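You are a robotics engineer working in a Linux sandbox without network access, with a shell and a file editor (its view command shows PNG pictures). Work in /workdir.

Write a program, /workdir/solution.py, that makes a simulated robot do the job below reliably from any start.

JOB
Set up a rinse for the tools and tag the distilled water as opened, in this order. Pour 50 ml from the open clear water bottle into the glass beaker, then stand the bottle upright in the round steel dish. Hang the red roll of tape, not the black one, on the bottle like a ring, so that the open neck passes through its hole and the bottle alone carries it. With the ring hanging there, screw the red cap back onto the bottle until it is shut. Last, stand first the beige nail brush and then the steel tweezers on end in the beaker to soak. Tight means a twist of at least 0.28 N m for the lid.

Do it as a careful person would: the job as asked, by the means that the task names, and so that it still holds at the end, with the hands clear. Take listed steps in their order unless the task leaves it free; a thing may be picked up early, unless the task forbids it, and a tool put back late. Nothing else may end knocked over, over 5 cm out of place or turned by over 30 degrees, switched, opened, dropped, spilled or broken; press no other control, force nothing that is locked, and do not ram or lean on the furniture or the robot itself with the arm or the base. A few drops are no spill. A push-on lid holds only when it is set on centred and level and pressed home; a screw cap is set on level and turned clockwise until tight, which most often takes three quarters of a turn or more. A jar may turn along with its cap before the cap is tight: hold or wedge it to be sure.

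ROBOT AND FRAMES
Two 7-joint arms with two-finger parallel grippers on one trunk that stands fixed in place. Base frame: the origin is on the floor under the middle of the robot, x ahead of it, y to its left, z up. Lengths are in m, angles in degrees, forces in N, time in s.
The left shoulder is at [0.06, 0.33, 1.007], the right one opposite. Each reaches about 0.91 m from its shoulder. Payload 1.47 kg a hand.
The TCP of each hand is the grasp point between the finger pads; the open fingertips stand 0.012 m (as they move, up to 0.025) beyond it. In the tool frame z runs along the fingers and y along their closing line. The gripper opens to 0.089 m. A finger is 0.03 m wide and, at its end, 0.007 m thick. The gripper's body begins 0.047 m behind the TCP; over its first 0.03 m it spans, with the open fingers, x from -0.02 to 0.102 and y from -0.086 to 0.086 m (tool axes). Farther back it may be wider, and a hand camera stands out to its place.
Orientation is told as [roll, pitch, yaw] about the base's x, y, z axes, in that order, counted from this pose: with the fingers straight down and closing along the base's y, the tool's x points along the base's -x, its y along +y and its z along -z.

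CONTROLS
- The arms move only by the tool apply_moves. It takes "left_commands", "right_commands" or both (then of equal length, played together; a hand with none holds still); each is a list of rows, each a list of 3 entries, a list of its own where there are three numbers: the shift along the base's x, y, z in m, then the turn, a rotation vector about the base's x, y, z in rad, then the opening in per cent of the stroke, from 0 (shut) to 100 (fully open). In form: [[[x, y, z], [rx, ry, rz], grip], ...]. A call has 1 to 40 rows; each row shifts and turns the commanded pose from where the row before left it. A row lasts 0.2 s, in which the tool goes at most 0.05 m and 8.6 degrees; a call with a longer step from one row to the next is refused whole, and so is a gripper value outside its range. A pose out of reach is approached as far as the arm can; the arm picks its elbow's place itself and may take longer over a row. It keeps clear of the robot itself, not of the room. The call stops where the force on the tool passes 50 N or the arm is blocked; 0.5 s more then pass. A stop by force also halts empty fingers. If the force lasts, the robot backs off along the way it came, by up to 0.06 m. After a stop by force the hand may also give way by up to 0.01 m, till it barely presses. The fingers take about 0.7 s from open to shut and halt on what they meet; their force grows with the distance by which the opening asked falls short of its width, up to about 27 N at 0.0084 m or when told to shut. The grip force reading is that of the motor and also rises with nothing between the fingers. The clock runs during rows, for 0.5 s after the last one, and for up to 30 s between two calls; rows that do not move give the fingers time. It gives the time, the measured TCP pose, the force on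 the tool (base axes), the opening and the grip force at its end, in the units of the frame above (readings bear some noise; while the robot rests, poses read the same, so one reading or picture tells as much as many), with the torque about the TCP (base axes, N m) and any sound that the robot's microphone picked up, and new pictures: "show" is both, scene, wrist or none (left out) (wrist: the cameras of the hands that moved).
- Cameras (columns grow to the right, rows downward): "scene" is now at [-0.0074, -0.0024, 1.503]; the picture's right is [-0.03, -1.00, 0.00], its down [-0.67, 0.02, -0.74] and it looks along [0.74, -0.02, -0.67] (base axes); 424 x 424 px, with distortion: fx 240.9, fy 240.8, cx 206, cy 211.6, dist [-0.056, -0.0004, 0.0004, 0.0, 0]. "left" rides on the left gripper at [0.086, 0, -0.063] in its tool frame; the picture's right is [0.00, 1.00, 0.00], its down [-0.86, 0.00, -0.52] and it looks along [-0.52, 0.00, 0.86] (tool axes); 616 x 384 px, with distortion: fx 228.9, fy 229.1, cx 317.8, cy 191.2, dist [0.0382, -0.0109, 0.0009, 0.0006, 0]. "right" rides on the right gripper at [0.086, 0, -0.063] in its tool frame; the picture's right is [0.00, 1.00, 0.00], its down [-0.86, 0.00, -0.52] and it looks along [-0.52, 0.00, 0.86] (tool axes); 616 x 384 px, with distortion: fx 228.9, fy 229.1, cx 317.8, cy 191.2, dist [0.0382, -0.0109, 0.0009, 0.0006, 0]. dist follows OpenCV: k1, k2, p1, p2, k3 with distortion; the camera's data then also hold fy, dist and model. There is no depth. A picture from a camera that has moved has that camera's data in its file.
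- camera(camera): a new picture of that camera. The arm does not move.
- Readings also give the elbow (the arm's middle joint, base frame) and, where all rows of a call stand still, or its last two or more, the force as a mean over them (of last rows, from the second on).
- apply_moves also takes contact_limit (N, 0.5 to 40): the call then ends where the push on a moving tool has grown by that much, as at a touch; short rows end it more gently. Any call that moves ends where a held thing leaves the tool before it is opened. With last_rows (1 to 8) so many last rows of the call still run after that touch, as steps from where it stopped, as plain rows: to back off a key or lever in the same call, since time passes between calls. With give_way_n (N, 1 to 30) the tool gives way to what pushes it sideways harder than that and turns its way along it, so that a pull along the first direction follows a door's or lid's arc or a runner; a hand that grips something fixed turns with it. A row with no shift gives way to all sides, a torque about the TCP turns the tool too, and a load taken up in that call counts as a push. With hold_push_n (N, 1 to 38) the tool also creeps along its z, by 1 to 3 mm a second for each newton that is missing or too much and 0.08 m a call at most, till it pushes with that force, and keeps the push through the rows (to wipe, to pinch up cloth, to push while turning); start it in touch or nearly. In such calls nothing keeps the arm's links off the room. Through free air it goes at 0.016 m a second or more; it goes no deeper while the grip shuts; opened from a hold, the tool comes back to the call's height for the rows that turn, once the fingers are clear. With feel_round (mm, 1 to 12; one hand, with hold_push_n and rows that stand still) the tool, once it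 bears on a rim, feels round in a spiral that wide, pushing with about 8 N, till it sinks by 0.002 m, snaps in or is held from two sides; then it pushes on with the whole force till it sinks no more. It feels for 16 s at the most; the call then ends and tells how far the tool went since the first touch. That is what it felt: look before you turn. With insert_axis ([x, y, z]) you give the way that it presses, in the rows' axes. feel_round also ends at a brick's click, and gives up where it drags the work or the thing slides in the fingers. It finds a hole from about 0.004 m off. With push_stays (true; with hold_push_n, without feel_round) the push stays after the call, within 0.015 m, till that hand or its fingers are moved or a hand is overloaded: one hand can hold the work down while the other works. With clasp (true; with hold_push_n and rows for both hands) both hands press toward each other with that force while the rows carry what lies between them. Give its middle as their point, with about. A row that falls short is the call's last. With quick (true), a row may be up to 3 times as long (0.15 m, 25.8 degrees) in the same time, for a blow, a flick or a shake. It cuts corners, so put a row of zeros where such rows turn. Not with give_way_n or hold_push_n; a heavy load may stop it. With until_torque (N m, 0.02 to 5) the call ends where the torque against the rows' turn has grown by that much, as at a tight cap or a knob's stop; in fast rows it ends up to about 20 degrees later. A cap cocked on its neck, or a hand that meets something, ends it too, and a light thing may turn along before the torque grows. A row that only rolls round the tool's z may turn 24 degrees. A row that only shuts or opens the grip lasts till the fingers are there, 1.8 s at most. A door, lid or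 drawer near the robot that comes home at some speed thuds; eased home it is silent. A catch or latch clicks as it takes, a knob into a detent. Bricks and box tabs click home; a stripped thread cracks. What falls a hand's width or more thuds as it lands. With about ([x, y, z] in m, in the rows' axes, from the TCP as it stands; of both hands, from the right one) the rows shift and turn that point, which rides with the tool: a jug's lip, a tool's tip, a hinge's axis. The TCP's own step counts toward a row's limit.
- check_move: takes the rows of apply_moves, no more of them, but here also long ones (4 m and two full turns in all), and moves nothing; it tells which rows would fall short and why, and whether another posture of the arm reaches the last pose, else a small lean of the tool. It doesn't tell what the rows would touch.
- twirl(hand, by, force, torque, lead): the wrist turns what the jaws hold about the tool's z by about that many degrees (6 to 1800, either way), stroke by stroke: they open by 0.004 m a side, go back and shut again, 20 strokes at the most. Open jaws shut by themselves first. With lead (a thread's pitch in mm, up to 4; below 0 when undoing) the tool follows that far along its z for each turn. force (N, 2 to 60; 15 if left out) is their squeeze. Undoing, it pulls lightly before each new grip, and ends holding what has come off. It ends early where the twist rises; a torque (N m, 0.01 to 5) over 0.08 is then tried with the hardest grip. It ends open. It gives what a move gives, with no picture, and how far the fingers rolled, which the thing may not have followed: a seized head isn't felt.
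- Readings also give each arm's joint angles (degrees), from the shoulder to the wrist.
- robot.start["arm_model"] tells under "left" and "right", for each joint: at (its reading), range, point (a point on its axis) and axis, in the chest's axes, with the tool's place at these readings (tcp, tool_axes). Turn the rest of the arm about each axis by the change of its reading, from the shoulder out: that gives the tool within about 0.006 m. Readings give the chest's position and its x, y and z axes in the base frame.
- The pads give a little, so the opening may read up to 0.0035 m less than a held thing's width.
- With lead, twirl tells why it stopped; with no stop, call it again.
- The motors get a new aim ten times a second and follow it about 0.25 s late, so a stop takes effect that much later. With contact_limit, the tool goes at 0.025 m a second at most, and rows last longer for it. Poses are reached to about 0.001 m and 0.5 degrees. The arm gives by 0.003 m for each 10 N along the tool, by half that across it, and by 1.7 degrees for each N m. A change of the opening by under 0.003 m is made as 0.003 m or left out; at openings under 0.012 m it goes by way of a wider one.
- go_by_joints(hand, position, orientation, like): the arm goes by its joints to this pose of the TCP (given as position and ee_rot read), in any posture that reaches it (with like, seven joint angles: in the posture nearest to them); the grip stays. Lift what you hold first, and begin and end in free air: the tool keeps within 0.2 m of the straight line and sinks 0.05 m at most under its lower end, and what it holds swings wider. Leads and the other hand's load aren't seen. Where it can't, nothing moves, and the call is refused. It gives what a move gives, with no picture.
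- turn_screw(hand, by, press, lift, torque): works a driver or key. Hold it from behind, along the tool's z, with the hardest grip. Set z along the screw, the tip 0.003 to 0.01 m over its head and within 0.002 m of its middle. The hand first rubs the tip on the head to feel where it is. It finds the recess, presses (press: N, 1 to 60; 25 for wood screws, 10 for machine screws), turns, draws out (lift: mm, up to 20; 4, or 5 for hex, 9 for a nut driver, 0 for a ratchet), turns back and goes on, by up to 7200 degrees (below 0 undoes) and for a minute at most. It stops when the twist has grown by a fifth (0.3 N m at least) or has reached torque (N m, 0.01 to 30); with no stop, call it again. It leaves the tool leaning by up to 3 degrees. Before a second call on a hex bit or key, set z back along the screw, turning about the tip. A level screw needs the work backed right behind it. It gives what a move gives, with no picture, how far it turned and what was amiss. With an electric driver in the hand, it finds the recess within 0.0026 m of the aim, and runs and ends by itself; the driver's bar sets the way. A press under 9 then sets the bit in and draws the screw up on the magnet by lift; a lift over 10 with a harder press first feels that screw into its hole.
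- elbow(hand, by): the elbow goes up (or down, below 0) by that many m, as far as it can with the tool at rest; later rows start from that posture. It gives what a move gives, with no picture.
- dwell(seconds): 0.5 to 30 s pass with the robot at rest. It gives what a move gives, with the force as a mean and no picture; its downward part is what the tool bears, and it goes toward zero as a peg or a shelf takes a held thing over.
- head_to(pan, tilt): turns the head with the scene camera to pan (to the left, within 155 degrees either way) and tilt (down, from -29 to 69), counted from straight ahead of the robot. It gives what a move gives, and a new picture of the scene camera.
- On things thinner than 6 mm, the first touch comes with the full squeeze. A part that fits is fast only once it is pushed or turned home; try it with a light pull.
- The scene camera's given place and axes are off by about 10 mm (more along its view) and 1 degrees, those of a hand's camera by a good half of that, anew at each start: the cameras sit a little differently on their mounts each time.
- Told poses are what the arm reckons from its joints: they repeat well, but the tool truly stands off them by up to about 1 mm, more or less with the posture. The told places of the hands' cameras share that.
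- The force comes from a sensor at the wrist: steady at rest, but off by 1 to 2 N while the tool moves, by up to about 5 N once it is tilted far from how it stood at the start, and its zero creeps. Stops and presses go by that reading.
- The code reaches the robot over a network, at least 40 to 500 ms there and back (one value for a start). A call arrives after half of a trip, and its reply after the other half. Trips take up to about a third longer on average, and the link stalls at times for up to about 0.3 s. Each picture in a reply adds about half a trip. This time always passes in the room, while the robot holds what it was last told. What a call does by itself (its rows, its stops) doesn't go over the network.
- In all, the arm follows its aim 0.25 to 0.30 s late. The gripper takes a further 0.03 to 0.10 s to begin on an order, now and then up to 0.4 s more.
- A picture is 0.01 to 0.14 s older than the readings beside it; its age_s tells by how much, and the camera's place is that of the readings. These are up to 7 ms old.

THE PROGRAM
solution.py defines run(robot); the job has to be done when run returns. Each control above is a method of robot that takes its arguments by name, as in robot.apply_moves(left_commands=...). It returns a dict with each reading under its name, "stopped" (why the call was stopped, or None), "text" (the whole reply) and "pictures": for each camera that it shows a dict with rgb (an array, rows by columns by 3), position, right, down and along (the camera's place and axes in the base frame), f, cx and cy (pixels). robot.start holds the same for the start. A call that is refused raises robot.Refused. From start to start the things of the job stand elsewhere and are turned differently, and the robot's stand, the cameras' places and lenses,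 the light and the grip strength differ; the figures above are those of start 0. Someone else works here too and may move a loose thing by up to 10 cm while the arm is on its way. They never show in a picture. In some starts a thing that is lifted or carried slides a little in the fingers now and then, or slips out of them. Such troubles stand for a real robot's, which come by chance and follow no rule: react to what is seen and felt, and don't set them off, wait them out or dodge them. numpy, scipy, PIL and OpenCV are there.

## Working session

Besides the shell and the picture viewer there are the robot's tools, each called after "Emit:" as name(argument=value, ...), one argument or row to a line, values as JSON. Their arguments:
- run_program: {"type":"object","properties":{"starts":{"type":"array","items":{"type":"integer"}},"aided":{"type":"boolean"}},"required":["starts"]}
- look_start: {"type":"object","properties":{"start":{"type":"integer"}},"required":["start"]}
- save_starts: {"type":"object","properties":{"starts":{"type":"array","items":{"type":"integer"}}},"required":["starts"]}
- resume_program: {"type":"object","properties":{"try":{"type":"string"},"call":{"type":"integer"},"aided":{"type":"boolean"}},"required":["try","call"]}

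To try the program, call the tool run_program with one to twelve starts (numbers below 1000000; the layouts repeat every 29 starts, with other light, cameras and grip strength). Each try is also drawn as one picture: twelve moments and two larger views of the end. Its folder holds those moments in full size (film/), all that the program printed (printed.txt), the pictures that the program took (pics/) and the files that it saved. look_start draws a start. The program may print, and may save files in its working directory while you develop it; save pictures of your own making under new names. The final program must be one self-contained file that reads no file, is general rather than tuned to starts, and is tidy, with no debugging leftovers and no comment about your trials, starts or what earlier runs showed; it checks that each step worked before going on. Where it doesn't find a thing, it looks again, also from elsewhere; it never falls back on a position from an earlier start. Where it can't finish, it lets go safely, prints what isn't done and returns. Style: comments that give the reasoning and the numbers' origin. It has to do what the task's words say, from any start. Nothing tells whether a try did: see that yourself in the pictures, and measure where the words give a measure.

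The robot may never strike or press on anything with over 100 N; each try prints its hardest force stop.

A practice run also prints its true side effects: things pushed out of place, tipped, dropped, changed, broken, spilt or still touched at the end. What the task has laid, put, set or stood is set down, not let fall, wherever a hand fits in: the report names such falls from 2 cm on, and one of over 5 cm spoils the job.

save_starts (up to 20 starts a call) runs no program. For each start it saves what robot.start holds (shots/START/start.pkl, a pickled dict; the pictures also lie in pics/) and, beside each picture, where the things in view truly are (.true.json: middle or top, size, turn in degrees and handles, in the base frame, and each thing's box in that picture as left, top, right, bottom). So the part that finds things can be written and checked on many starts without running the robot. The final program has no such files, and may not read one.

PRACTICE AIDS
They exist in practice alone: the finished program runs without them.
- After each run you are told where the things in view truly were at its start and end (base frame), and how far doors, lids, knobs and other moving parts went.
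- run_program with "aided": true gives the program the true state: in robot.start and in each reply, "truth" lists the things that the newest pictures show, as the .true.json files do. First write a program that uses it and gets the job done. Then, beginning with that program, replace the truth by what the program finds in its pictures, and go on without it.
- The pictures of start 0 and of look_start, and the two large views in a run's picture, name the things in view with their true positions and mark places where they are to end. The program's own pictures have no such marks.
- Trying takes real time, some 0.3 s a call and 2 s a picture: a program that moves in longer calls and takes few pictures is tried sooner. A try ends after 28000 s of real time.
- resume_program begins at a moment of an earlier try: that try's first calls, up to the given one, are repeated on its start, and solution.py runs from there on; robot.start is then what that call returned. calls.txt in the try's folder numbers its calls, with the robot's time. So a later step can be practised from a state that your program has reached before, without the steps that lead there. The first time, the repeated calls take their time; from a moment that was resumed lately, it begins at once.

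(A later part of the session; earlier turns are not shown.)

```bash
cd /workdir; cat src/f_job*
```

```text
# ------------------------------------------------------------------------------------- pouring

AMOUNT = 50.0                # ml
EMPTY_BOTTLE = 0.5           # N; with it, the model below has 2.25 N begin to run at 92 degrees


def first_drop(weight):
    """The tilt at which a bottle of this weight begins to run: where its water reaches the lip."""
    heights, step = np.linspace(0.003, BOTTLE_H, 120, retstep=True)
    radii = np.interp(heights, [SHOULDER_H, NECK_H], [BOTTLE_R - 0.001, MOUTH_R - 0.003])
    tilts = np.arange(110, 30, -0.5)
    level = radii[-1] - (BOTTLE_H - heights) / np.tan(np.radians(tilts))[:, None]
    level = np.clip(level / radii, -1, 1)
    kept = (radii ** 2 * (np.arccos(level) - level * np.sqrt(1 - level ** 2))).sum(1) * step * 1e6
    return np.interp((weight - EMPTY_BOTTLE) / ML, kept, tilts)


class Flow:
    """A Kalman filter over the scale's two readings: ml poured, ml a second, the force's zero."""

    FADE = 3.5               # s; the time in which the stream dies down at a steady tilt

    def __init__(self, poured, time):
        self.state, self.spread, self.time = np.array([poured, 0, 0.0]), np.diag([2, 0, 0.0]), time
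        self.tilted()

    def tilted(self):
        self.spread += np.diag([0, 3.0 ** 2, 300.0 ** 2])

    def update(self, losses, time):
        left = np.exp((self.time - time) / self.FADE)
        ahead = np.array([[1, self.FADE * (1 - left), 0], [0, left, 0], [0, 0, 1]])
        self.state, self.time = ahead @ self.state, time
        self.spread = ahead @ self.spread @ ahead.T + np.diag([0.2, 0.15, 0.1])
        reads = np.array([[1, 0, 0], [1, 0, 1]])
        gain = self.spread @ reads.T @ np.linalg.inv(reads @ self.spread @ reads.T
                                                     + np.diag([4.0, 1.2]) ** 2)
        self.state += gain @ (losses - reads @ self.state)
        self.spread -= gain @ reads @ self.spread
        return self.state[:2]


# ------------------------------------------------------------------------------------- the job

GRASP_H, HOLD_H = 0.14, 0.11     # on the bottle: high enough to see its collar; clear of the cap
RING_H = 0.202                   # the tape's underside, once it rests on the bottle's shoulder
CAP_SET_H, CAP_SHUT_H = 0.227, 0.224    # the cap's rim: set on the thread, and screwed down


def side_grasps(height, best):
    return [(abs(azimuth - best) / 100, pose(height * UP, axes_from(heading(azimuth), UP)))
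            for azimuth in range(-30, 91, 10)]


def top_grasps(kind, clearance):
    height = tip_reach(GRIPS[kind].width) + clearance
    return [(0, pose(height * UP, from_angles([0, 0, yaw]))) for yaw in range(0, 360, 15)]


def end_grasp(kind, length, end, tilt, camera, depth, clearance):
    """A grasp on one end of a lying tool, tilted so that the hand stays out of the beaker.

    The fingertips reach `depth` along the tool. With camera = 1 the camera faces its free end.
    """
    inward, (cos, sin, _) = -end * X, heading(tilt)
    axes = axes_from(cos * inward - sin * UP, camera * (sin * inward + cos * UP))
    corners = np.array([[x, 0, tip_reach(GRIPS[kind].width)] for x in (-0.015, 0.015)]) @ axes.T
    return pose((depth - length / 2 - (corners @ inward).max()) * inward
                + (clearance - corners[:, 2].min()) * UP, axes)


class Job(Cell):
    """The steps. Each can be begun again after a Trouble, and then does what is still missing."""

    def __init__(self, robot):
        super().__init__(robot)
        self.poured = 0.0
        self.water = None        # the bottle's weight
        self.gap = None          # from the beaker's axis to the room beside the brush

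    def dish_poses(self, azimuth):
        """With the bottle over the dish, where its foot clears the beaker too, and down in it."""
        hand, dish = self.right, self.where(DISH)
        down = pose(dish[:3, 3] + DISH_FLOOR * UP, hand.upright(2, azimuth))
        return hand.carrying(at_height(down, BENCH + BEAKER_H + 0.02)), hand.carrying(down)

    def take_bottle(self):
        hand = self.right
        if hand.holds is BOTTLE:
            return
        bottle, dish = self.where(BOTTLE), self.where(DISH)
        self.park(self.left)

        def then(tool):
            # The posture cannot be changed later, so it has to allow the pour and the dish too.
            lifted = shifted(tool, 0.13 * UP)
            over = pose([*dish[:2, 3], lifted[2, 3]],
                        axes_from(heading(bearing(dish[:3, 3] - hand.arm.points[0]) + 5), UP))
            return [Leg(p, 0.07, near=(BOTTLE,))
                    for p in (lifted, lifted @ pose(axes=turn(UP, 105)), lifted, over)]

        self.reach_for(hand, BOTTLE, side_grasps(GRASP_H, bearing(bottle[:3, 3] - hand.arm.points[0])),
                       then)
        tare = hand.weight(4)
        self.lift(hand, BOTTLE)
        self.water = hand.weight(4) - tare

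    def spout(self, azimuth, tilt, aside=False):
        """The tool's pose that holds the bottle at this tilt, with its lip over the beaker.

        The heights keep the bottle's side 2 cm from the rim. Aside, the camera sees all of the
        rim, and the hand is higher than the beaker.
        """
        hand, along, right = self.right, heading(azimuth), heading(azimuth - 90)
        roll = turn(along, tilt)
        height = np.interp(tilt, [0, 45, 70, 80, 90], [0.27, 0.19, 0.06, 0.035, 0.022])
        lip = self.where(BEAKER)[:3, 3] + (BEAKER_H + height) * UP - 0.005 * right
        if aside:
            lip += 0.03 * right - 0.08 * along + np.interp(tilt, [45, 70], [0, 0.065]) * UP
        return hand.carrying(pose(lip - roll @ (BOTTLE_H * UP + MOUTH_R * right),
                                  roll @ hand.upright(2, azimuth)))

    def pour(self):
        hand = self.right
        self.take_bottle()
        self.where(BEAKER)
        self.park(self.left)
        onset = first_drop(self.water - self.poured * ML)
        rest = onset - 3 - 0.15 * abs(onset - 92)       # the model is surest near 92 degrees
        steep = min(70, rest - 10)

        def lead_in(azimuth):
            return [self.spout(azimuth, tilt, True) for tilt in (0, steep * 0.65, steep)]

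        options = [Option([hand.leg(tool) for tool in lead_in(azimuth)]
                          + [hand.leg(self.spout(azimuth, tilt), (BEAKER,)) for tilt in (steep, onset + 6)],
                          abs(azimuth - 15) / 100, azimuth) for azimuth in range(-30, 81, 10)]
        azimuth = self.go(hand, options, 'to the beaker').note
        hand.way_out = lead_in(azimuth)[::-1]
        hand.move(*lead_in(azimuth)[1:], step=0.03, degrees=6)
        self.confirm(BEAKER, hand.look())
        hand.way_out.insert(0, self.spout(azimuth, steep))
        hand.move(*(self.spout(azimuth, tilt) for tilt in (steep, (steep + rest) / 2, rest)),
                  step=0.02, degrees=3)
        self.confirm(BEAKER, hand.look(), 0.01)
        hand.move(self.spout(azimuth, rest))
        full = hand.weight(14) + self.poured * ML
        tilt = onset - 0.8
        while self.poured < AMOUNT - 3.5:
            tilt = self.let_run(azimuth, tilt, onset + 10, full)
            hand.move(self.spout(azimuth, rest), degrees=3)
            self.poured = (full - hand.weight(12)) / ML
        print(f'poured {self.poured:.0f} ml')
        hand.back_out()

    def let_run(self, azimuth, tilt, limit, full):
        """Tilt on whenever the stream has died down, until the amount is about to be reached.

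        A degree lets out some 25 ml, so the steps shrink as the amount nears; and about a
        second's flow still follows on the order to stop. Returns a tilt for topping up.
        """
        hand = self.right
        flow = Flow(self.poured, self.readings['t'])
        while tilt < limit:
            hand.move(self.spout(azimuth, tilt), degrees=2)
            flow.tilted()
            for count in range(1, 12):
                poured, rate = flow.update((full - hand.weigh()) / ML, self.readings['t'])
                self.poured = poured
                if poured + rate >= AMOUNT - 0.5:
                    return tilt
                if count >= 3 and rate < 0.8:
                    break
            tilt += np.clip((AMOUNT - poured) / 45, 0.3, 0.7)
        raise Trouble('no more water comes out of the bottle')

    def stand_bottle(self):
        hand = self.right
        self.take_bottle()
        self.where(DISH)
        self.park(self.left)
        options = [Option([hand.leg(over), hand.leg(down, (DISH,)),
                           Leg(backed(down, 0.13), STROKE, near=(DISH,))], abs(azimuth - 42) / 100, azimuth)
                   for azimuth in range(0, 91, 10) for over, down in [self.dish_poses(azimuth)]]
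        azimuth = self.go(hand, options, 'to the dish').note
        self.confirm(DISH, self.watch(self.left, self.places[DISH][:3, 3] + DISH_H * UP))
        hand.look()
        over, down = self.dish_poses(azimuth)
        hand.way_out = [over]
        hand.move(shifted(down, (DISH_H - DISH_FLOOR + 0.012) * UP), step=0.025)
        self.confirm(DISH, self.left.look())
        hand.look()
        down = self.dish_poses(azimuth)[1]
        short = hand.touch(shifted(down, -0.012 * UP), step=0.004)
        if not 0.002 < short < 0.02:
            raise Trouble('the bottle did not meet the floor of the dish')
        self.places[BOTTLE] = pose([*hand.thing[:2, 3], BENCH + DISH_FLOOR])
        hand.way_out = [backed(hand.tool, 0.13)]
        hand.release(STROKE)
        hand.back_out()
        place, support = fit(BOTTLE, [hand.look(), self.left.look()], self.places[BOTTLE],
                             np.array([0.01, 0.01, 0.003, 0, 0, 0]), slack=0.012)
        if support < BOTTLE.least[1]:
            self.lose(BOTTLE, place)
            raise Trouble('the bottle is not standing where it was set down')
        self.places[BOTTLE] = at_height(place, BENCH + DISH_FLOOR)
        if apart(place, self.places[DISH]) > 0.015:
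            raise Trouble('the bottle is off the middle of the dish')

    def on_neck(self, azimuth, height, back=0.0):
        """The left tool's pose with its load on the bottle's axis; `back` is away from the camera."""
        hand, bottle = self.left, self.places[BOTTLE]
        return hand.carrying(pose(bottle[:3, 3] + height * UP - back * heading(azimuth),
                                  hand.upright(0, azimuth)))

    def bring_to_neck(self, lowest, roll=0):
        """Bring the left hand's load over the neck, with the camera looking straight down on it."""
        hand, options = self.left, []
        for azimuth in range(0, 360, 15):
            over = self.on_neck(azimuth, BOTTLE_H + 0.025)
            legs = [hand.leg(self.on_neck(azimuth, BOTTLE_H + 0.04, 0.05))]
            legs += [hand.leg(over @ pose(axes=turn(UP, a)), (BOTTLE,)) for a in (-roll, roll, 0)]
            options.append(Option(legs + [hand.leg(self.on_neck(azimuth, lowest), (BOTTLE,))], 0, azimuth))
        return self.go(hand, options, 'to the neck').note

    def hang_tape(self):
        hand = self.left
        if hand.holds is not TAPE:
            self.where(TAPE)
            self.park(self.right)
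            self.reach_for(hand, TAPE, top_grasps(TAPE, 0.005))
            self.lift(hand, TAPE)
        azimuth = self.bring_to_neck(RING_H)
        self.confirm(BOTTLE, hand.look())
        hand.move(self.on_neck(azimuth, BOTTLE_H + 0.008), step=0.02)
        hand.way_out = [shifted(hand.tool, 0.03 * UP)]
        hand.look()
        hand.move(self.on_neck(azimuth, BOTTLE_H + 0.003))
        short = hand.touch(self.on_neck(azimuth, RING_H - 0.008))
        if not 0.002 < short < 0.014:
            raise Trouble('the tape did not come down on the shoulder of the bottle')
        hand.way_out = [self.on_neck(azimuth, BOTTLE_H + 0.025), self.on_neck(azimuth, BOTTLE_H + 0.04, 0.05)]
        hand.release(STROKE)
        hand.back_out()
        self.see_ring(hand.look())

    def see_ring(self, view):
        """Check that the tape hangs on the bottle; it centres itself, so it marks the neck too."""
        view = view.without([placed(hand.tool, hand.load) for hand in self.hands if hand.holds])
        expected = shifted(self.places[BOTTLE], RING_H * UP)
        place, support = fit(TAPE, [view], expected, np.array([0.005, 0.005, 0.002, 0.02, 0.02, 0]))
        if support < 0.4 or abs(place[2, 3] - expected[2, 3]) > 0.008:
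            self.lose(TAPE, expected)
            raise Trouble('the tape is not hanging on the bottle')
        self.places[BOTTLE] = pose([*place[:2, 3], self.places[BOTTLE][2, 3]])

    def screw_cap(self):
        hand, helper = self.left, self.right
        if hand.holds is not CAP:
            self.where(CAP)
            self.park(helper)
            self.reach_for(hand, CAP, top_grasps(CAP, 0.009))
            self.lift(hand, CAP)
        azimuth = self.bring_to_neck(CAP_SET_H, roll=60)
        self.see_ring(hand.look())
        self.hold_bottle()
        self.see_ring(hand.look())
        hand.move(self.on_neck(azimuth, BOTTLE_H + 0.008), step=0.02)
        hand.way_out = [shifted(hand.tool, 0.03 * UP)]
        hand.look()
        hand.move(self.on_neck(azimuth, BOTTLE_H + 0.003))
        short = hand.touch(self.on_neck(azimuth, CAP_SET_H - 0.006), force=3, step=0.0015)
        if short > 0.012:
            raise Trouble('the cap came down on the rim of the neck')
        hand.holds = None
        reply = self.call('twirl', hand=hand.name, by=720, force=25, torque=0.4, lead=3)
        hand.release(GRIPS[CAP].opening)
        hand.back_out()
        hand.look()
        helper.release(STROKE)
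        helper.back_out()
        helper.look()
        if 'torque' not in (reply['stopped'] or ''):
            raise Trouble('the cap did not get tight')

    def hold_bottle(self):
        hand = self.right
        options = [Option([Leg(backed(tool, 0.13, 0.03), STROKE),
                           Leg(tool, STROKE, near=(BOTTLE,))], cost, grasp)
                   for cost, grasp in side_grasps(HOLD_H, 42) for tool in [self.places[BOTTLE] @ grasp]]
        grasp = self.go(hand, options, 'to the bottle').note
        hand.way_out = [backed(self.places[BOTTLE] @ grasp, 0.11), hand.tool]
        hand.look()
        hand.move(backed(self.places[BOTTLE] @ grasp, 0.07), step=0.03)
        if hand.touch(self.places[BOTTLE] @ grasp, force=3, step=0.005) > 0.004:
            raise Trouble('the fingers met something on their way to the bottle')
        hand.seize(BOTTLE)

    def on_end(self, size, azimuth, offset, height):
        """The right tool's pose with its load upended, the free end this far over the beaker's floor."""
        hand = self.right
        free = -np.sign(inverse(hand.grasp)[0, 3])
        axes = axes_from(heading(azimuth), -free * UP)
        end = self.places[BEAKER][:3, 3] + offset + (BEAKER_FLOOR + height) * UP
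        return hand.carrying(pose(end - axes @ [free * size[0] / 2, 0, size[2] / 2], axes))

    def soak(self, kind, size, grasps, offset, opening):
        hand, over = self.right, BEAKER_H + 0.015
        if hand.holds is not kind:
            self.where(kind)
            self.park(self.left)
            self.reach_for(hand, kind, grasps)
            self.lift(hand, kind)
        self.where(BEAKER)
        options = []
        for azimuth in range(0, 360, 20):
            above, inside = (self.on_end(size, azimuth, offset(azimuth), h) for h in (over, 0.005))
            # A camera below the fingers sees the rim from a little way back; one above them has
            # to look past them.
            shifts = ([0.04 * heading(azimuth) + 0.01 * UP] if above[2, 0] < 0 else
                      [0.08 * (heading(azimuth) + side * above[:3, 1]) for side in (1, -1)])
            options += [Option([hand.leg(shifted(above, shift)), hand.leg(above),
                                hand.leg(inside, (BEAKER,))], 0, azimuth) for shift in shifts]
        azimuth = self.go(hand, options, 'to the beaker').note
        self.confirm(BEAKER, hand.look())
        hand.move(self.on_end(size, azimuth, offset(azimuth), over), step=0.025)
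        hand.way_out = [hand.tool]
        hand.look()
        short = hand.touch(self.on_end(size, azimuth, offset(azimuth), -0.004), step=0.004)
        hand.look()
        if short > 0.019:
            raise Trouble(f'the {kind.name} met something on the way into the beaker')
        hand.release(opening)
        hand.way_out = [backed(hand.tool, 0.04, 0.01), backed(hand.tool, 0.06, 0.06)]
        hand.back_out()
        self.watch(hand, self.places[BEAKER][:3, 3] + BEAKER_H * UP, (0.2, 0.26), steep=10)
        return offset(azimuth)

    def soak_brush(self):
        grasps = [(cost, end_grasp(NAIL_BRUSH, BRUSH[0], end, tilt, camera, 0.027, 0.003))
                  for end in (1, -1)
                  for cost, tilt, camera in ((0, 50, 1), (0.2, 42, 1), (0.3, 60, 1), (1.5, 85, -1))]
        offset = self.soak(NAIL_BRUSH, BRUSH, grasps, lambda azimuth: -0.006 * heading(azimuth), 0.042)
        self.gap = -0.022 * unit(offset)

    def soak_tweezers(self):
        grasps = [(cost, end_grasp(STEEL_TWEEZERS, TWEEZERS[0], -1, tilt, camera, 0.021, 0.002))
                  for cost, tilt, camera in ((0, 90, -1), (0.3, 78, -1), (0.5, 100, -1), (1, 55, 1))]
        self.soak(STEEL_TWEEZERS, TWEEZERS, grasps, lambda azimuth: self.gap, 0.022)

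    def clear_hands(self):
        for hand in self.hands:
            self.park(hand)

    def recover(self):
        """Bring both hands back into free air. The left goes first, as it works above the right."""
        for hand in self.hands:
            if not hand.holds and hand.opening == 0:
                hand.release(min(hand.width + 0.02, STROKE))
            hand.back_out()


def run(robot):
    job = Job(robot)
    steps = [('look the bench over', job.survey),
             ('pour 50 ml into the beaker', job.pour),
             ('stand the bottle in the dish', job.stand_bottle),
             ('hang the red tape on the bottle', job.hang_tape),
             ('screw the cap on', job.screw_cap),
             ('stand the nail brush in the beaker', job.soak_brush),
             ('stand the tweezers in the beaker', job.soak_tweezers),
             ('take the hands away', job.clear_hands)]
    troubles = 0
    while steps and troubles < 4:
        try:
            if troubles:
                job.recover()
            steps[0][1]()
            steps, troubles = steps[1:], 0
        except Trouble as trouble:
            print(f'{steps[0][0]}: {trouble}')
            troubles += 1
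    print('not done: ' + '; '.join(name for name, _ in steps) if steps else 'done')
```

```bash
cd /workdir; cat src/e_hand*
```

```text
# ----------------------------------------------------------------------------------- the hands

LEVER = 0.155                # from the wrist's sensor to the TCP
ML = 0.00981                 # what a millilitre of water weighs


def rows_through(poses, opening, step=0.04, degrees=7.5):
    """Rows for straight moves through the poses. Each move begins and ends at half speed."""
    rows = []
    for a, b in zip(poses, poses[1:]):
        shift, spin = difference(a, b)
        count = int(np.ceil(max(np.linalg.norm(shift) / step,
                                np.degrees(np.linalg.norm(spin)) / degrees, 1e-6)))
        shares = np.r_[0.5, np.ones(count - 1), 0.5] / count if count > 1 else [1.0]
        rows += [[(share * shift).tolist(), (share * spin).tolist(), opening / STROKE * 100]
                 for share in shares]
    return rows


class Hand:
    """One arm with its gripper and its camera, and what it holds."""

    def __init__(self, cell, name):
        self.cell, self.name = cell, name
        self.arm, self.eye = Arm(cell.readings, name), Eye()
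        self.opening = STROKE    # as last asked for
        self.holds = None        # the kind of thing that it carries
        self.grasp = None        # that thing's pose in tool axes
        self.way_out = []        # the poses that lead back from close work into free air

    def read(self, key):
        return np.array(self.cell.readings[f'{self.name}_{key}'])

    @property
    def tool(self):
        return pose(self.read('position'), from_angles(self.read('ee_rot')))

    @property
    def width(self):
        return float(self.read('gripper_width'))

    @property
    def posture(self):
        return np.radians(self.read('joint angles'))

    @property
    def thing(self):
        return self.tool @ self.grasp

    @property
    def load(self):
        return placed(self.grasp, np.array(self.holds.spheres)) if self.holds else NO_SPHERES

    @property
    def spheres(self):
        """All of the arm, without its load."""
        return np.vstack([placed(self.tool, np.vstack([PALM, finger_spheres(self.width)])),
                          self.arm.links(self.posture)])

    def carrying(self, place):
        """The tool's pose that puts the held thing in this place."""
        return place @ inverse(self.grasp)

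    def leg(self, tool, near=()):
        return Leg(tool, self.width if self.holds else self.opening, self.load, near)

    def upright(self, axis, azimuth):
        """Axes for the held thing: upright, and turned to give a tool axis this bearing."""
        return turn(UP, azimuth - bearing(inverse(self.grasp)[:3, axis]))

    def command(self, control, **arguments):
        """Call a control that moves the arm, and see that the load is still there afterwards."""
        reply = self.cell.call(control, **arguments)
        if self.holds and self.width < GRIPS[self.holds].width * 0.4:
            kind = self.holds
            self.cell.lose(kind, self.thing)
            self.holds = None
            raise Trouble(f'the {kind.name} slipped out of the fingers')
        return reply

    def play(self, rows, **options):
        """Play rows, 40 to a call. Returns why they were stopped, or None."""
        for first in range(0, len(rows), 40):
            reply = self.command('apply_moves', **{f'{self.name}_commands': rows[first:first + 40]},
                                 **options)
            if reply['stopped']:
                return reply['stopped']
        return None

    def move(self, *poses, opening=None, **pace):
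        """Move in straight lines through free air."""
        if opening is not None:
            self.opening = opening
        poses = poses or [self.tool]
        stopped = self.play(rows_through([self.tool, *poses], self.opening, **pace))
        shift, spin = difference(self.tool, poses[-1])
        if stopped or np.linalg.norm(shift) > 0.008 or np.linalg.norm(spin) > 0.06:
            raise Trouble(f'the {self.name} hand did not get there: {stopped or "out of reach"}')

    def touch(self, target, force=2, step=0.002):
        """Move toward a pose until something pushes back. Returns how far short that was."""
        way = unit(difference(self.tool, target)[0])
        self.play(rows_through([self.tool, target], self.opening, step), contact_limit=force)
        return difference(self.tool, target)[0] @ way

    def can_reach(self, poses):
        rows = rows_through([self.tool, *poses], self.opening, step=9, degrees=360)
        try:
            reply = self.cell.call('check_move', **{f'{self.name}_commands': rows})
        except Refusal:
            return False
        return f'{self.name} hand would fall short' not in reply

    def seize(self, kind):
        """Shut the fingers, and make sure by their width that they have the thing."""
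        self.move(opening=0)
        if abs(self.width - GRIPS[kind].width) > GRIPS[kind].tolerance:
            found = self.width
            self.move(opening=GRIPS[kind].opening)
            raise Trouble(f'the fingers shut to {found * 1000:.0f} mm, not on the {kind.name}')

    def release(self, opening):
        self.holds = None
        self.move(opening=opening)

    def back_out(self):
        poses, self.way_out = self.way_out, []
        if poses:
            self.move(*poses, step=0.025, degrees=5)

    def view(self, reply):
        return View(reply['pictures'][self.name], self.eye, self.tool, self.width)

    def look(self):
        """Take a picture, and see in it how the load now lies in the fingers."""
        view = self.view(self.cell.call('camera', camera=self.name))
        if self.holds and self.holds is not STEEL_TWEEZERS:
            # Between two flat pads a thing can only slide, and turn about their closing line.
            pads = self.tool @ pose(0.012 * UP)
            spread = np.array([0.005, 0.001, 0.005, 0.01, 0.08, 0.01])
            place, support = fit(self.holds, [view], self.thing, spread, pads)
            if support > 0.4:
                self.grasp = inverse(self.tool) @ place
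        return view

    def weigh(self):
        """Two readings of the load in N, for a level tool: by the torque and by the force.

        The torque about the wrist's sensor scatters by 0.04 N, but keeps its zero. The mean force
        scatters by only 0.012 N, but its zero jumps by some 0.15 N whenever the arm moves.
        """
        self.command('dwell', seconds=0.5)
        along = self.tool[:3, 2]
        torque = self.read('torque') + np.cross(LEVER * along, self.read('ft_force'))
        return np.array([torque @ np.cross(UP, along) / LEVER, -self.read('mean force')[2]])

    def weight(self, readings):
        return np.mean([self.weigh()[0] for _ in range(readings)])


@dataclass
class Grip:
    """How a kind of thing is taken."""
    opening: float           # of the fingers on their way to it
    width: float             # what they read once shut on it: its size less the pads' give
    tolerance: float
    stages: tuple            # where the hand stops to look: (back along the tool, up)


GRIPS = {BOTTLE: Grip(STROKE, 0.0704, 0.005, ((0.11, 0.13), (0.09, 0.04), (0.06, 0))),
         TAPE: Grip(STROKE, 0.061, 0.004, ((0.13, 0), (0.035, 0))),
         CAP: Grip(0.06, 0.0346, 0.003, ((0.13, 0), (0.035, 0))),
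         NAIL_BRUSH: Grip(0.06, 0.036, 0.003, ((0.09, 0.06), (0.04, 0.01))),
         STEEL_TWEEZERS: Grip(0.035, 0.0048, 0.003, ((0.07, 0.05), (0.02, 0.01)))}


# ------------------------------------------------------------------- the robot at its workbench

# Four views for each hand (TCP; roll, pitch, yaw). They overlap, and they differ in all three
# angles, which the calibration needs; the fingertips stay 6 cm over the bottle.
SURVEY = {'left': [([0.54, 0.42, 1.07], [0, 0, 50]), ([0.56, 0.34, 1.10], [-18, 25, 30]),
                   ([0.58, 0.20, 1.08], [22, 0, 15]), ([0.52, 0.14, 1.10], [0, 0, 0])],
          'right': [([0.52, -0.08, 1.10], [0, 0, 5]), ([0.58, -0.16, 1.08], [-22, 0, -10]),
                    ([0.55, -0.34, 1.07], [0, 0, -45]), ([0.56, -0.30, 1.10], [18, 25, -25])]}


class Cell:
    """Both hands, and where the things were last seen."""

    def __init__(self, robot):
        self.robot, self.readings = robot, dict(robot.start)
        self.hands = self.left, self.right = [Hand(self, name) for name in HANDS]
        self.places = {}         # of the things that stand on their own
        self.lost = {}           # where a missing thing was last
        self.area, self.overview = REACH, []

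    def call(self, control, **arguments):
        try:
            reply = getattr(self.robot, control)(**arguments)
        except self.robot.Refused as refusal:
            raise Refusal(f'{control} was refused: {refusal}') from refusal
        self.readings.update(reply)
        return reply

    def other(self, hand):
        return self.right if hand is self.left else self.left

    def lose(self, kind, place):
        self.places.pop(kind, None)
        self.lost[kind] = place[:3, 3]

    # Moving

    def planner(self, hand):
        columns = {kind: np.array([[*apply(place, x * X)[:2], radius, place[2, 3] + height]
                                   for x, radius, height in kind.columns])
                   for kind, place in self.places.items()}
        other = self.other(hand)
        return Planner(hand.arm, np.vstack([other.spheres, placed(other.tool, other.load)]),
                       columns, self.area[0, 0])

    def go(self, hand, options, purpose):
        """Move to the first pose of the best option that can be carried through; return it."""
        hand.back_out()
        planner = self.planner(hand)
        rated = planner.shortlist(options)
        for _ in range(3):
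            ways = planner.by_rows(hand.tool, hand.posture, rated)
            # An open bottle is never swung, and nothing else is while the rows do well enough.
            if hand.holds is not BOTTLE and all(way.cost > rated[0][0] + 1.3 for way in ways):
                ways += planner.by_joints(hand.posture, rated)
            for way in sorted(ways, key=lambda way: way.cost)[:12]:
                entry = way.option.legs[0]
                if way.posture is not None:
                    if self.swing(hand, planner, way.posture):
                        break
                elif hand.can_reach(way.via + [leg.tool for leg in way.option.legs]):
                    pace = dict(step=0.03, degrees=6) if hand.holds else {}
                    hand.move(*way.via, entry.tool, opening=0 if hand.holds else entry.width, **pace)
                    return way.option
            else:
                break
        raise Trouble(f'the {hand.name} hand has no free way {purpose}')

    def swing(self, hand, planner, posture):
        """Change the arm's posture, up in free air. Returns whether the arm has moved."""
        leg = hand.leg(planner.gate(hand.tool))
        poses, gap = planner.path(hand.tool, [leg])
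        cost, (start,) = planner.follow([poses], hand.posture[None])
        rises = np.isfinite(cost[0]) and gap > min(0.002, planner.hand_gap(poses[:1], leg)[0] - 0.001)
        route = planner.joint_route(start if rises else hand.posture, posture, leg)
        if route is None:
            return False
        if rises and len(poses) > 2:
            hand.move(leg.tool)
        for q in route:
            tool = hand.arm.forward(q[None])[0][0]
            try:
                reply = hand.command('go_by_joints', hand=hand.name, position=tool[:3, 3].tolist(),
                                     orientation=to_angles(tool[:3, :3]).tolist(),
                                     like=np.degrees(q).tolist())
            except Refusal:
                break
            if reply['stopped']:
                raise Trouble(f'the {hand.name} arm was stopped: {reply["stopped"]}')
        return True

    def park(self, hand):
        """Take a hand up and out to its own side, where it is in nobody's way."""
        side = 1 if hand is self.left else -1
        if hand.tool[1, 3] * side > 0.4 and hand.tool[2, 3] > 1.05 and not hand.way_out:
            return
        options = [Option([hand.leg(pose([x, side * y, z], axes))])
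                   for x, y, z in ((0.46, 0.48, 1.12), (0.56, 0.44, 1.1))
                   for axes in [turn(UP, side * a) @ hand.tool[:3, :3] for a in (-30, 0, 30, 60)]
                   + [from_angles([0, 0, side * a]) for a in (0, 50)]]
        self.go(hand, options, 'to its side')

    # Seeing

    def survey(self):
        """Look the bench over, calibrate the cameras on it, and find what can be found."""
        views = [hand.view(self.readings) for hand in self.hands]
        for stop in range(4):
            rows = [rows_through([hand.tool, pose(position, from_angles(angles))], STROKE)
                    for hand in self.hands for position, angles in [SURVEY[hand.name][stop]]]
            length = max(map(len, rows)) + 2                   # two still rows, for sharp pictures
            left, right = (r + [[[0, 0, 0], [0, 0, 0], 100]] * (length - len(r)) for r in rows)
            reply = self.call('apply_moves', left_commands=left, right_commands=right, show='wrist')
            views += [hand.view(reply) for hand in self.hands]
        if calibrate(views) < 200:
            raise Trouble('the pictures share too few points to calibrate the cameras')
        learn_wood(views)
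        self.overview = views[2:]
        self.area = bench_area(self.overview)
        for kind in KINDS:
            place = find(kind, [self.clear_view(view, kind) for view in self.overview], self.area)
            if place is not None:
                self.places[kind] = place

    def clear_view(self, view, kind):
        """The view without the loads, the other arm and the red-necked bottle."""
        bodies = [placed(hand.tool, hand.load) for hand in self.hands if hand.holds]
        if view not in self.overview:
            bodies += [sphere[None] for hand in self.hands if hand.eye is not view.eye
                       for sphere in hand.spheres]
        if kind in (TAPE, CAP) and BOTTLE in self.places:
            bodies.append(placed(self.places[BOTTLE], np.array([[0, 0, 0.215, 0.036]])))
        return view.without(bodies)

    def watch(self, hand, point, distances=(0.28, 0.36, 0.45, 0.55), steep=1.0):
        """Bring a hand's camera to face a point, and look. `steep` favours views from above."""
        options = []
        for yaw in range(0, 360, 30):
            for pitch in (-14, 5, 25):                   # the camera then looks 45 to 84 degrees down
                axes = from_angles([0, pitch, yaw])
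                along = axes @ [-0.52, 0, 0.86]
                options += [Option([Leg(pose(point - distance * along - axes @ [0.086, 0, -0.063], axes),
                                        STROKE)], 4 * distance + steep * (1 + along[2]))
                            for distance in distances]
        self.go(hand, options, 'to look')
        return hand.look()

    def where(self, kind):
        """A thing's place. If it is not known, look for it from one place after another."""
        if kind in self.places:
            return self.places[kind]
        (front, right), (_, left) = self.area
        spots = [np.array([front + 0.15, y, BENCH]) for y in np.linspace(right + 0.12, left - 0.12, 6)]
        if kind in self.lost:
            last = np.r_[self.lost[kind][:2], BENCH]
            spots = [last] + sorted(spots, key=lambda spot: np.linalg.norm(spot - last))
        views = []
        for spot in spots:
            free = [hand for hand in self.hands if not hand.holds]
            hand = min(free, key=lambda hand: np.linalg.norm(hand.arm.points[0] - spot))
            try:
                self.park(self.other(hand))
                # Until the bottle is found, the hand has to stay above wherever it may be.
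                high = BOTTLE not in self.places and self.right.holds is not BOTTLE
                view = self.watch(hand, spot, (0.5, 0.6) if high else (0.34, 0.42, 0.5, 0.6))
            except Trouble:
                continue
            views.append(self.clear_view(view, kind))
            place = find(kind, views[-2:], self.area)
            if place is not None:
                self.places[kind] = place
                return place
        raise Trouble(f'the {kind.name} is nowhere to be seen')

    def confirm(self, kind, view, tolerance=0.015):
        """Bring a thing's place up to date; if it is far off, the plan that led here is void."""
        before, views = self.places[kind], [self.clear_view(view, kind)]
        place, support = refine(kind, views, before)
        if support < kind.least[1]:
            # Someone may move a thing by up to 10 cm. If it is nowhere else, a poor view will do.
            elsewhere = find(kind, views, before[:2, 3] + [[-0.13], [0.13]], before[2, 3])
            if elsewhere is not None:
                place = elsewhere
            elif support < 0.7 * kind.least[1]:
                self.lose(kind, before)
                raise Trouble(f'the {kind.name} is not where it was')
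        if kind is NAIL_BRUSH and place[:3, 0] @ before[:3, 0] < 0:        # its ends look alike
            place = place @ pose(axes=turn(UP, 180))
        self.places[kind] = place
        if apart(place, before) > tolerance or (kind.long and place[:3, 0] @ before[:3, 0] < 0.98):
            raise Trouble(f'the {kind.name} has moved')
        return place

    # Taking things

    def reach_for(self, hand, kind, grasps, then=lambda tool: []):
        """Put the open fingers round a thing, looking on the way.

        `grasps` are (cost, the tool's pose in the thing's axes); `then` gives legs that have to be
        possible afterwards.
        """
        place, grip = self.where(kind), GRIPS[kind]
        corner = place[:2, 3] - 0.1
        wood = bench_map(self.overview, bare, BENCH, np.array([corner, corner + 0.2]))[0]
        options = []
        for cost, grasp in grasps:
            tool = place @ grasp
            tips = placed(tool, finger_spheres(grip.opening))
            tips = tips[tips[:, 2] < BENCH + CLUTTER]
            if len(tips):                         # the fingertips should come down on bare wood
                cost += 0.5 * (1 - sample(wood, (tips[:, :2] - corner) / CELL).mean())
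            legs = [Leg(backed(tool, *stage), grip.opening, near=(kind,))
                    for stage in (*grip.stages, (0, 0))]
            legs[0].near = ()
            options.append(Option(legs + then(tool), cost, grasp))
        grasp = self.go(hand, options, f'to the {kind.name}').note
        hand.way_out = [hand.tool]
        for stage in grip.stages[1:]:
            hand.move(backed(self.confirm(kind, hand.look()) @ grasp, *stage), step=0.03)
        if hand.touch(self.confirm(kind, hand.look()) @ grasp, force=4, step=0.005) > 0.004:
            raise Trouble(f'the fingers met something on their way to the {kind.name}')

    def lift(self, hand, kind):
        """Take the thing that lies between the fingers, and raise it."""
        hand.seize(kind)
        hand.holds, hand.grasp = kind, inverse(hand.tool) @ self.places.pop(kind)
        self.lost[kind] = hand.thing[:3, 3]
        hand.look()
        hand.way_out = [shifted(hand.tool, 0.12 * UP)]
        hand.back_out()
        hand.look()
```

```bash
cd /workdir; cat src/a_base*; cat dev/wrap.py; cat dev/lg.sh; cat dev/rp.py
```

```text
"""Pour 50 ml, stand the bottle in the dish, ring it with tape, cap it, and soak two tools.

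The right hand pours, holds the bottle and moves the tools; the left hand brings the tape and
the cap. Everything is found with the two hand cameras, which are first calibrated against the
bench and the fingers. Lengths are in m, forces in N, and a pose is a 4 x 4 matrix.
"""
import copy
import warnings
from dataclasses import dataclass
from functools import cached_property

import cv2
import numpy as np
from scipy.sparse import coo_matrix
from scipy.sparse.csgraph import connected_components
from scipy.spatial.transform import Rotation

# Sizes of the bench and of the things on it, as measured. Heights count from a thing's foot.
BENCH = 0.75
BOTTLE_R, BOTTLE_H, SHOULDER_H, NECK_H = 0.038, 0.243, 0.16, 0.218
MOUTH_R = 0.014
COLLAR_R, COLLAR_LOW, COLLAR_TOP = 0.0167, 0.2191, 0.2225    # the red band under the thread
LABEL_R, LABEL_TOP = 0.038, 0.1405                          # its top stripe is teal
BEAKER_R, BEAKER_H, BEAKER_WALL, BEAKER_FLOOR = 0.0355, 0.095, 0.002, 0.004
DISH_R, DISH_H, DISH_FLOOR, DISH_FLOOR_R = 0.0755, 0.042, 0.014, 0.047
TAPE_R, TAPE_CORE_R, TAPE_HOLE_R, TAPE_H = 0.031, 0.0205, 0.0175, 0.019
CAP_R, CAP_H = 0.0175, 0.022
BRUSH = np.array([0.095, 0.036, 0.034])
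TWEEZERS = np.array([0.120, 0.011, 0.009])

X, Y, UP = np.eye(3)
HANDS = ('left', 'right')
STROKE = 0.089
FINGERS_DOWN = np.diag([-1.0, 1.0, -1.0])                   # where roll, pitch and yaw are zero


class Trouble(Exception):
    """A step did not work; the message says how."""


class Refusal(Trouble):
    """The robot refused a call, so nothing has moved."""


# ------------------------------------------------------------------------------------ geometry

def unit(v):
    v = np.asarray(v, float)
    return v / np.linalg.norm(v, axis=-1, keepdims=True)


def heading(degrees):
    return np.array([np.cos(np.radians(degrees)), np.sin(np.radians(degrees)), 0.0])


def bearing(v):
    return np.degrees(np.arctan2(v[1], v[0]))


def pose(position=(0, 0, 0), axes=np.eye(3)):
    result = np.eye(4)
    result[:3, :3], result[:3, 3] = axes, position
    return result


def turn(axis, degrees):
    return Rotation.from_rotvec(np.radians(degrees) * np.asarray(axis, float)).as_matrix()


def nudge(six):
    """The pose made of a shift and a rotation vector."""
    return pose(six[:3], Rotation.from_rotvec(six[3:6]).as_matrix())


def axes_from(z, x):
    """Axes with this z, and with their x as near to the given one as can be."""
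    z = unit(z)
    x = unit(x - z * (x @ z))
    return np.column_stack([x, np.cross(z, x), z])


def from_angles(angles):
    return Rotation.from_euler('xyz', angles, degrees=True).as_matrix() @ FINGERS_DOWN


def to_angles(axes):
    with warnings.catch_warnings():
        warnings.simplefilter('ignore')      # a level tool is in gimbal lock, which does no harm
        return Rotation.from_matrix(axes @ FINGERS_DOWN).as_euler('xyz', degrees=True)


def shifted(frame, shift):
    return pose(frame[:3, 3] + shift, frame[:3, :3])


def backed(tool, distance, up=0.0):
    return shifted(tool, up * UP - distance * tool[:3, 2])


def at_height(frame, z):
    return shifted(frame, (z - frame[2, 3]) * UP)


def apply(frame, points):
    return points @ frame[:3, :3].T + frame[:3, 3]


def inverse(frame):
    return np.linalg.inv(frame)


def difference(a, b):
    """The shift and the rotation vector, in base axes, that lead from pose a to pose b."""
    return b[:3, 3] - a[:3, 3], Rotation.from_matrix(b[:3, :3] @ a[:3, :3].T).as_rotvec()


def apart(a, b):
    """The level distance between two poses."""
    return np.linalg.norm(a[:2, 3] - b[:2, 3])


def lean(frame):
    """The angle in degrees between a frame's z and the vertical."""
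    return np.degrees(np.arccos(np.clip(frame[2, 2], -1, 1)))


def circle(radius, z=0.0, count=36):
    a = np.linspace(0, 2 * np.pi, count, endpoint=False)
    return np.c_[radius * np.cos(a), radius * np.sin(a), np.full(count, z)]


def tip_reach(width):
    """How far the fingertips stand beyond the TCP; they swing on an arc (felt on the bench)."""
    return np.interp(width, [0.008, 0.0326, 0.062, STROKE], [0.025, 0.0244, 0.0205, 0.012])



# ---- dev wrapper (not part of the final program)
import pickle as _pickle, sys as _sys, traceback as _tb, time as _time
_core_run, _core_fit, _core_candidates, _core_print = run, fit, candidates, print
_NAMES = {'distilled water bottle': 'bottle', 'beaker': 'beaker', 'parts dish': 'dish', 'insulating tape': 'red tape', 'lid': 'cap', 'nail brush': 'nail brush', 'tweezers': 'tweezers'}
_MID = {'bottle': 0.1215, 'beaker': 0.095, 'dish': 0.02, 'red tape': 0.0095, 'cap': 0.011, 'nail brush': 0.017, 'tweezers': 0.0045}
_LOG = None
def _log(*a): _core_print(*a, file=_LOG, flush=True)
def _mm(v): return '(' + ','.join(f'{1000 * x:.1f}' for x in v) + ')'
def _who():
    f, names = _sys._getframe(2), []
    while f:
        n = f.f_code.co_name
        if n in ('run', '_core_run'): break
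        if n not in ('call', 'command', 'play', '<listcomp>', '<genexpr>'): names.append(n)
        f = f.f_back
    return '/'.join(names[::-1])
class _Recorder:
    def __init__(s, robot):
        s.robot, s.start, s.Refused, s.n, s.calls, s.truth = robot, robot.start, robot.Refused, 0, [], {}
        s.black = None; s.keep('start', {}, robot.start)
    def keep(s, name, args, r):
        r = dict(r)
        if r.get('pictures'): r['pictures'] = {c: {k: v for k, v in p.items() if k != 'rgb'} for c, p in r['pictures'].items()}
        s.calls.append((name, args, r))
        T = r.get('truth') or []
        for t in (T['things'] if isinstance(T, dict) else T):
            n = _NAMES.get(t['name'])
            if n and r.get('pictures'):
                c = np.array(t.get('centre', t.get('top')))
                if n == 'beaker': c[2] += 0.091
                if n == 'dish': c[2] += 0.006
                if n == 'red tape':
                    if s.black is None and t.get('yaw') == -90.0: s.black = c
                    if s.black is not None and np.linalg.norm(c - s.black) < 0.004: continue
                old = s.truth.get(n)
                if old is not None and np.linalg.norm(c - old[0]) > 0.0015 and name != 'start': _log(f'      TRUE {n} {_mm(old[0])} -> {_mm(c)} yaw {t.get("yaw")} tilt {t.get("tilt")}')
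                s.truth[n] = (c, t.get('yaw'), t.get('tilt'), s.n)
    def __getattr__(s, name):
        def call(**args):
            s.n += 1
            try: r = getattr(s.robot, name)(**args)
            except s.Refused as e:
                s.calls.append((name, args, e.__class__.__name__ + str(e))); _log(s.n, _who(), name, 'REFUSED', e); raise
            h = args.get('hand') or ('left' if 'left_commands' in args else 'right'); info = ''
            if name == 'camera': info = args['camera']
            elif name == 'check_move': info = ' '.join(str(v) for k, v in r.items() if 'short' in k)[:300]
            elif name == 'dwell':
                z = from_angles(r['right_ee_rot'])[:, 2]
                info = f"{(np.array(r['right_torque']) + np.cross(LEVER * z, r['right_ft_force'])) @ np.cross(UP, z) / LEVER:.2f} {-r['right_mean force'][2]:.2f}"
            else:
                R = from_angles(r[h + '_ee_rot'])
                info = f"{h[0]} {_mm(r[h + '_position'])} x^{np.degrees(np.arccos(np.clip(R[2, 0], -1, 1))):.1f} w{r[h + '_gripper_width'] * 1000:.1f} F{r[h + '_ft_force']} q{[round(a) for a in r[h + '_joint angles']]}".replace(', ', ',')
                if name == 'twirl': info += f" rolled {r.get('fingers rolled')} strokes {r.get('strokes')}"
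            _log(s.n, f"{r.get('t', 0):.1f}", _who(), info, *(['STOP', r['stopped'][:140]] if r.get('stopped') else []), *[l for l in r.get('text', '').split('\n') if 'heard' in l])
            s.keep(name, args, r)
            return r
        return call
def run(robot):
    global _LOG, fit, candidates, print
    _LOG = open('log.txt', 'w'); rec = _Recorder(robot)
    def fit(kind, views, guess, *a, **k):
        place, support = _core_fit(kind, views, guess, *a, **k)
        mid = apply(place, _MID[kind.name] * UP); t = rec.truth.get(kind.name)
        _log(f'      fit {kind.name} {support:.2f} at {_mm(mid)} lean {lean(place):.1f} d{_mm(place[:3, 3] - guess[:3, 3])}' + (f' err {_mm(mid - t[0])}' + '?' * (t[3] != rec.n) if t else ''))
        return place, support
    def candidates(kind, *a, **k):
        c = _core_candidates(kind, *a, **k); _log(f'      cand {kind.name}', [round(float(s), 2) for s, _ in c]); return c
    def print(*a): _core_print(*a); _log('>>>', *a)
    try: _core_run(rec)
    except Exception: _tb.print_exc(); _log(_tb.format_exc())
    _pickle.dump(rec.calls, open('calls.pkl', 'wb'))
#!/bin/sh
# lg.sh run from to : log lines of calls from..to, short
awk -v a=$2 -v b=$3 '/^[0-9]+ /{n=$1} n>=a && n<=b' /workdir/runs/$1/log.txt | grep -v 'can_reach $' | sed 's/ q\[.*\]//; s/the force on the tool changed by as much as was asked.*/touch/; s/[a-z_]*\/\([a-z_]*\/[a-z_]*\) /\1 /' | cut -c1-${W:-170}
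from core import *
class Run:
    def __init__(s,d):
        s.d=d=d if d.startswith('/') else '/workdir/runs/'+d; s.calls=pickle.load(open(d+'/calls.pkl','rb')); s.eyes={h:Eye() for h in HANDS}; s.state=[]; cur={}
        for n,a,r in s.calls:
            if isinstance(r,dict): cur={**cur,**r}
            s.state.append(cur)
        try: cal=pickle.load(open(d+'/cal.pkl','rb'))
        except FileNotFoundError:
            V=[s.view(i,h) for i in range(5) for h in HANDS]; calibrate(V); learn_wood(V); cal={h:(e.mount,e.wood) for h,e in s.eyes.items()}; pickle.dump(cal,open(d+'/cal.pkl','wb'))
        for h in HANDS: s.eyes[h].mount,s.eyes[h].wood=cal[h]
    def file(s,i,h):
        idx=[j for j,c in enumerate(s.calls) if isinstance(c[2],dict) and h in (c[2].get('pictures') or {})]
        F=sorted(glob.glob(f'{s.d}/pics/*_{h}.png')); assert len(F)==len(idx),(len(F),len(idx)); return F[idx.index(i)]
    def pic(s,i,h): return dict(s.calls[i][2]['pictures'][h],rgb=cv2.imread(s.file(i,h))[...,::-1].copy())
    def view(s,i,h=None):
        h=h or s.calls[i][1]['camera']; r=s.state[i]
        return View(s.pic(i,h),s.eyes[h],pose(r[h+'_position'],from_angles(r[h+'_ee_rot'])),r[h+'_gripper_width'])
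    def looks(s): return [i for i,c in enumerate(s.calls) if c[0]=='camera']
    def truth(s,i,k):
        tt=[t for t in tr(s.calls[i][2]) if t['name']==NAMES[k] and not(k is TAPE and t['yaw']==-90.0)]
        return tt[0] if tt else None
    def place(s,i,k):
        t=s.truth(i,k)
        if t is None: return None
        if k in (BEAKER,DISH): return pose([*t['top'][:2],BENCH])
        return pose(np.array(t['centre'])-[0,0,t['size'][2]/2],turn(UP,t['yaw']*k.long))
```

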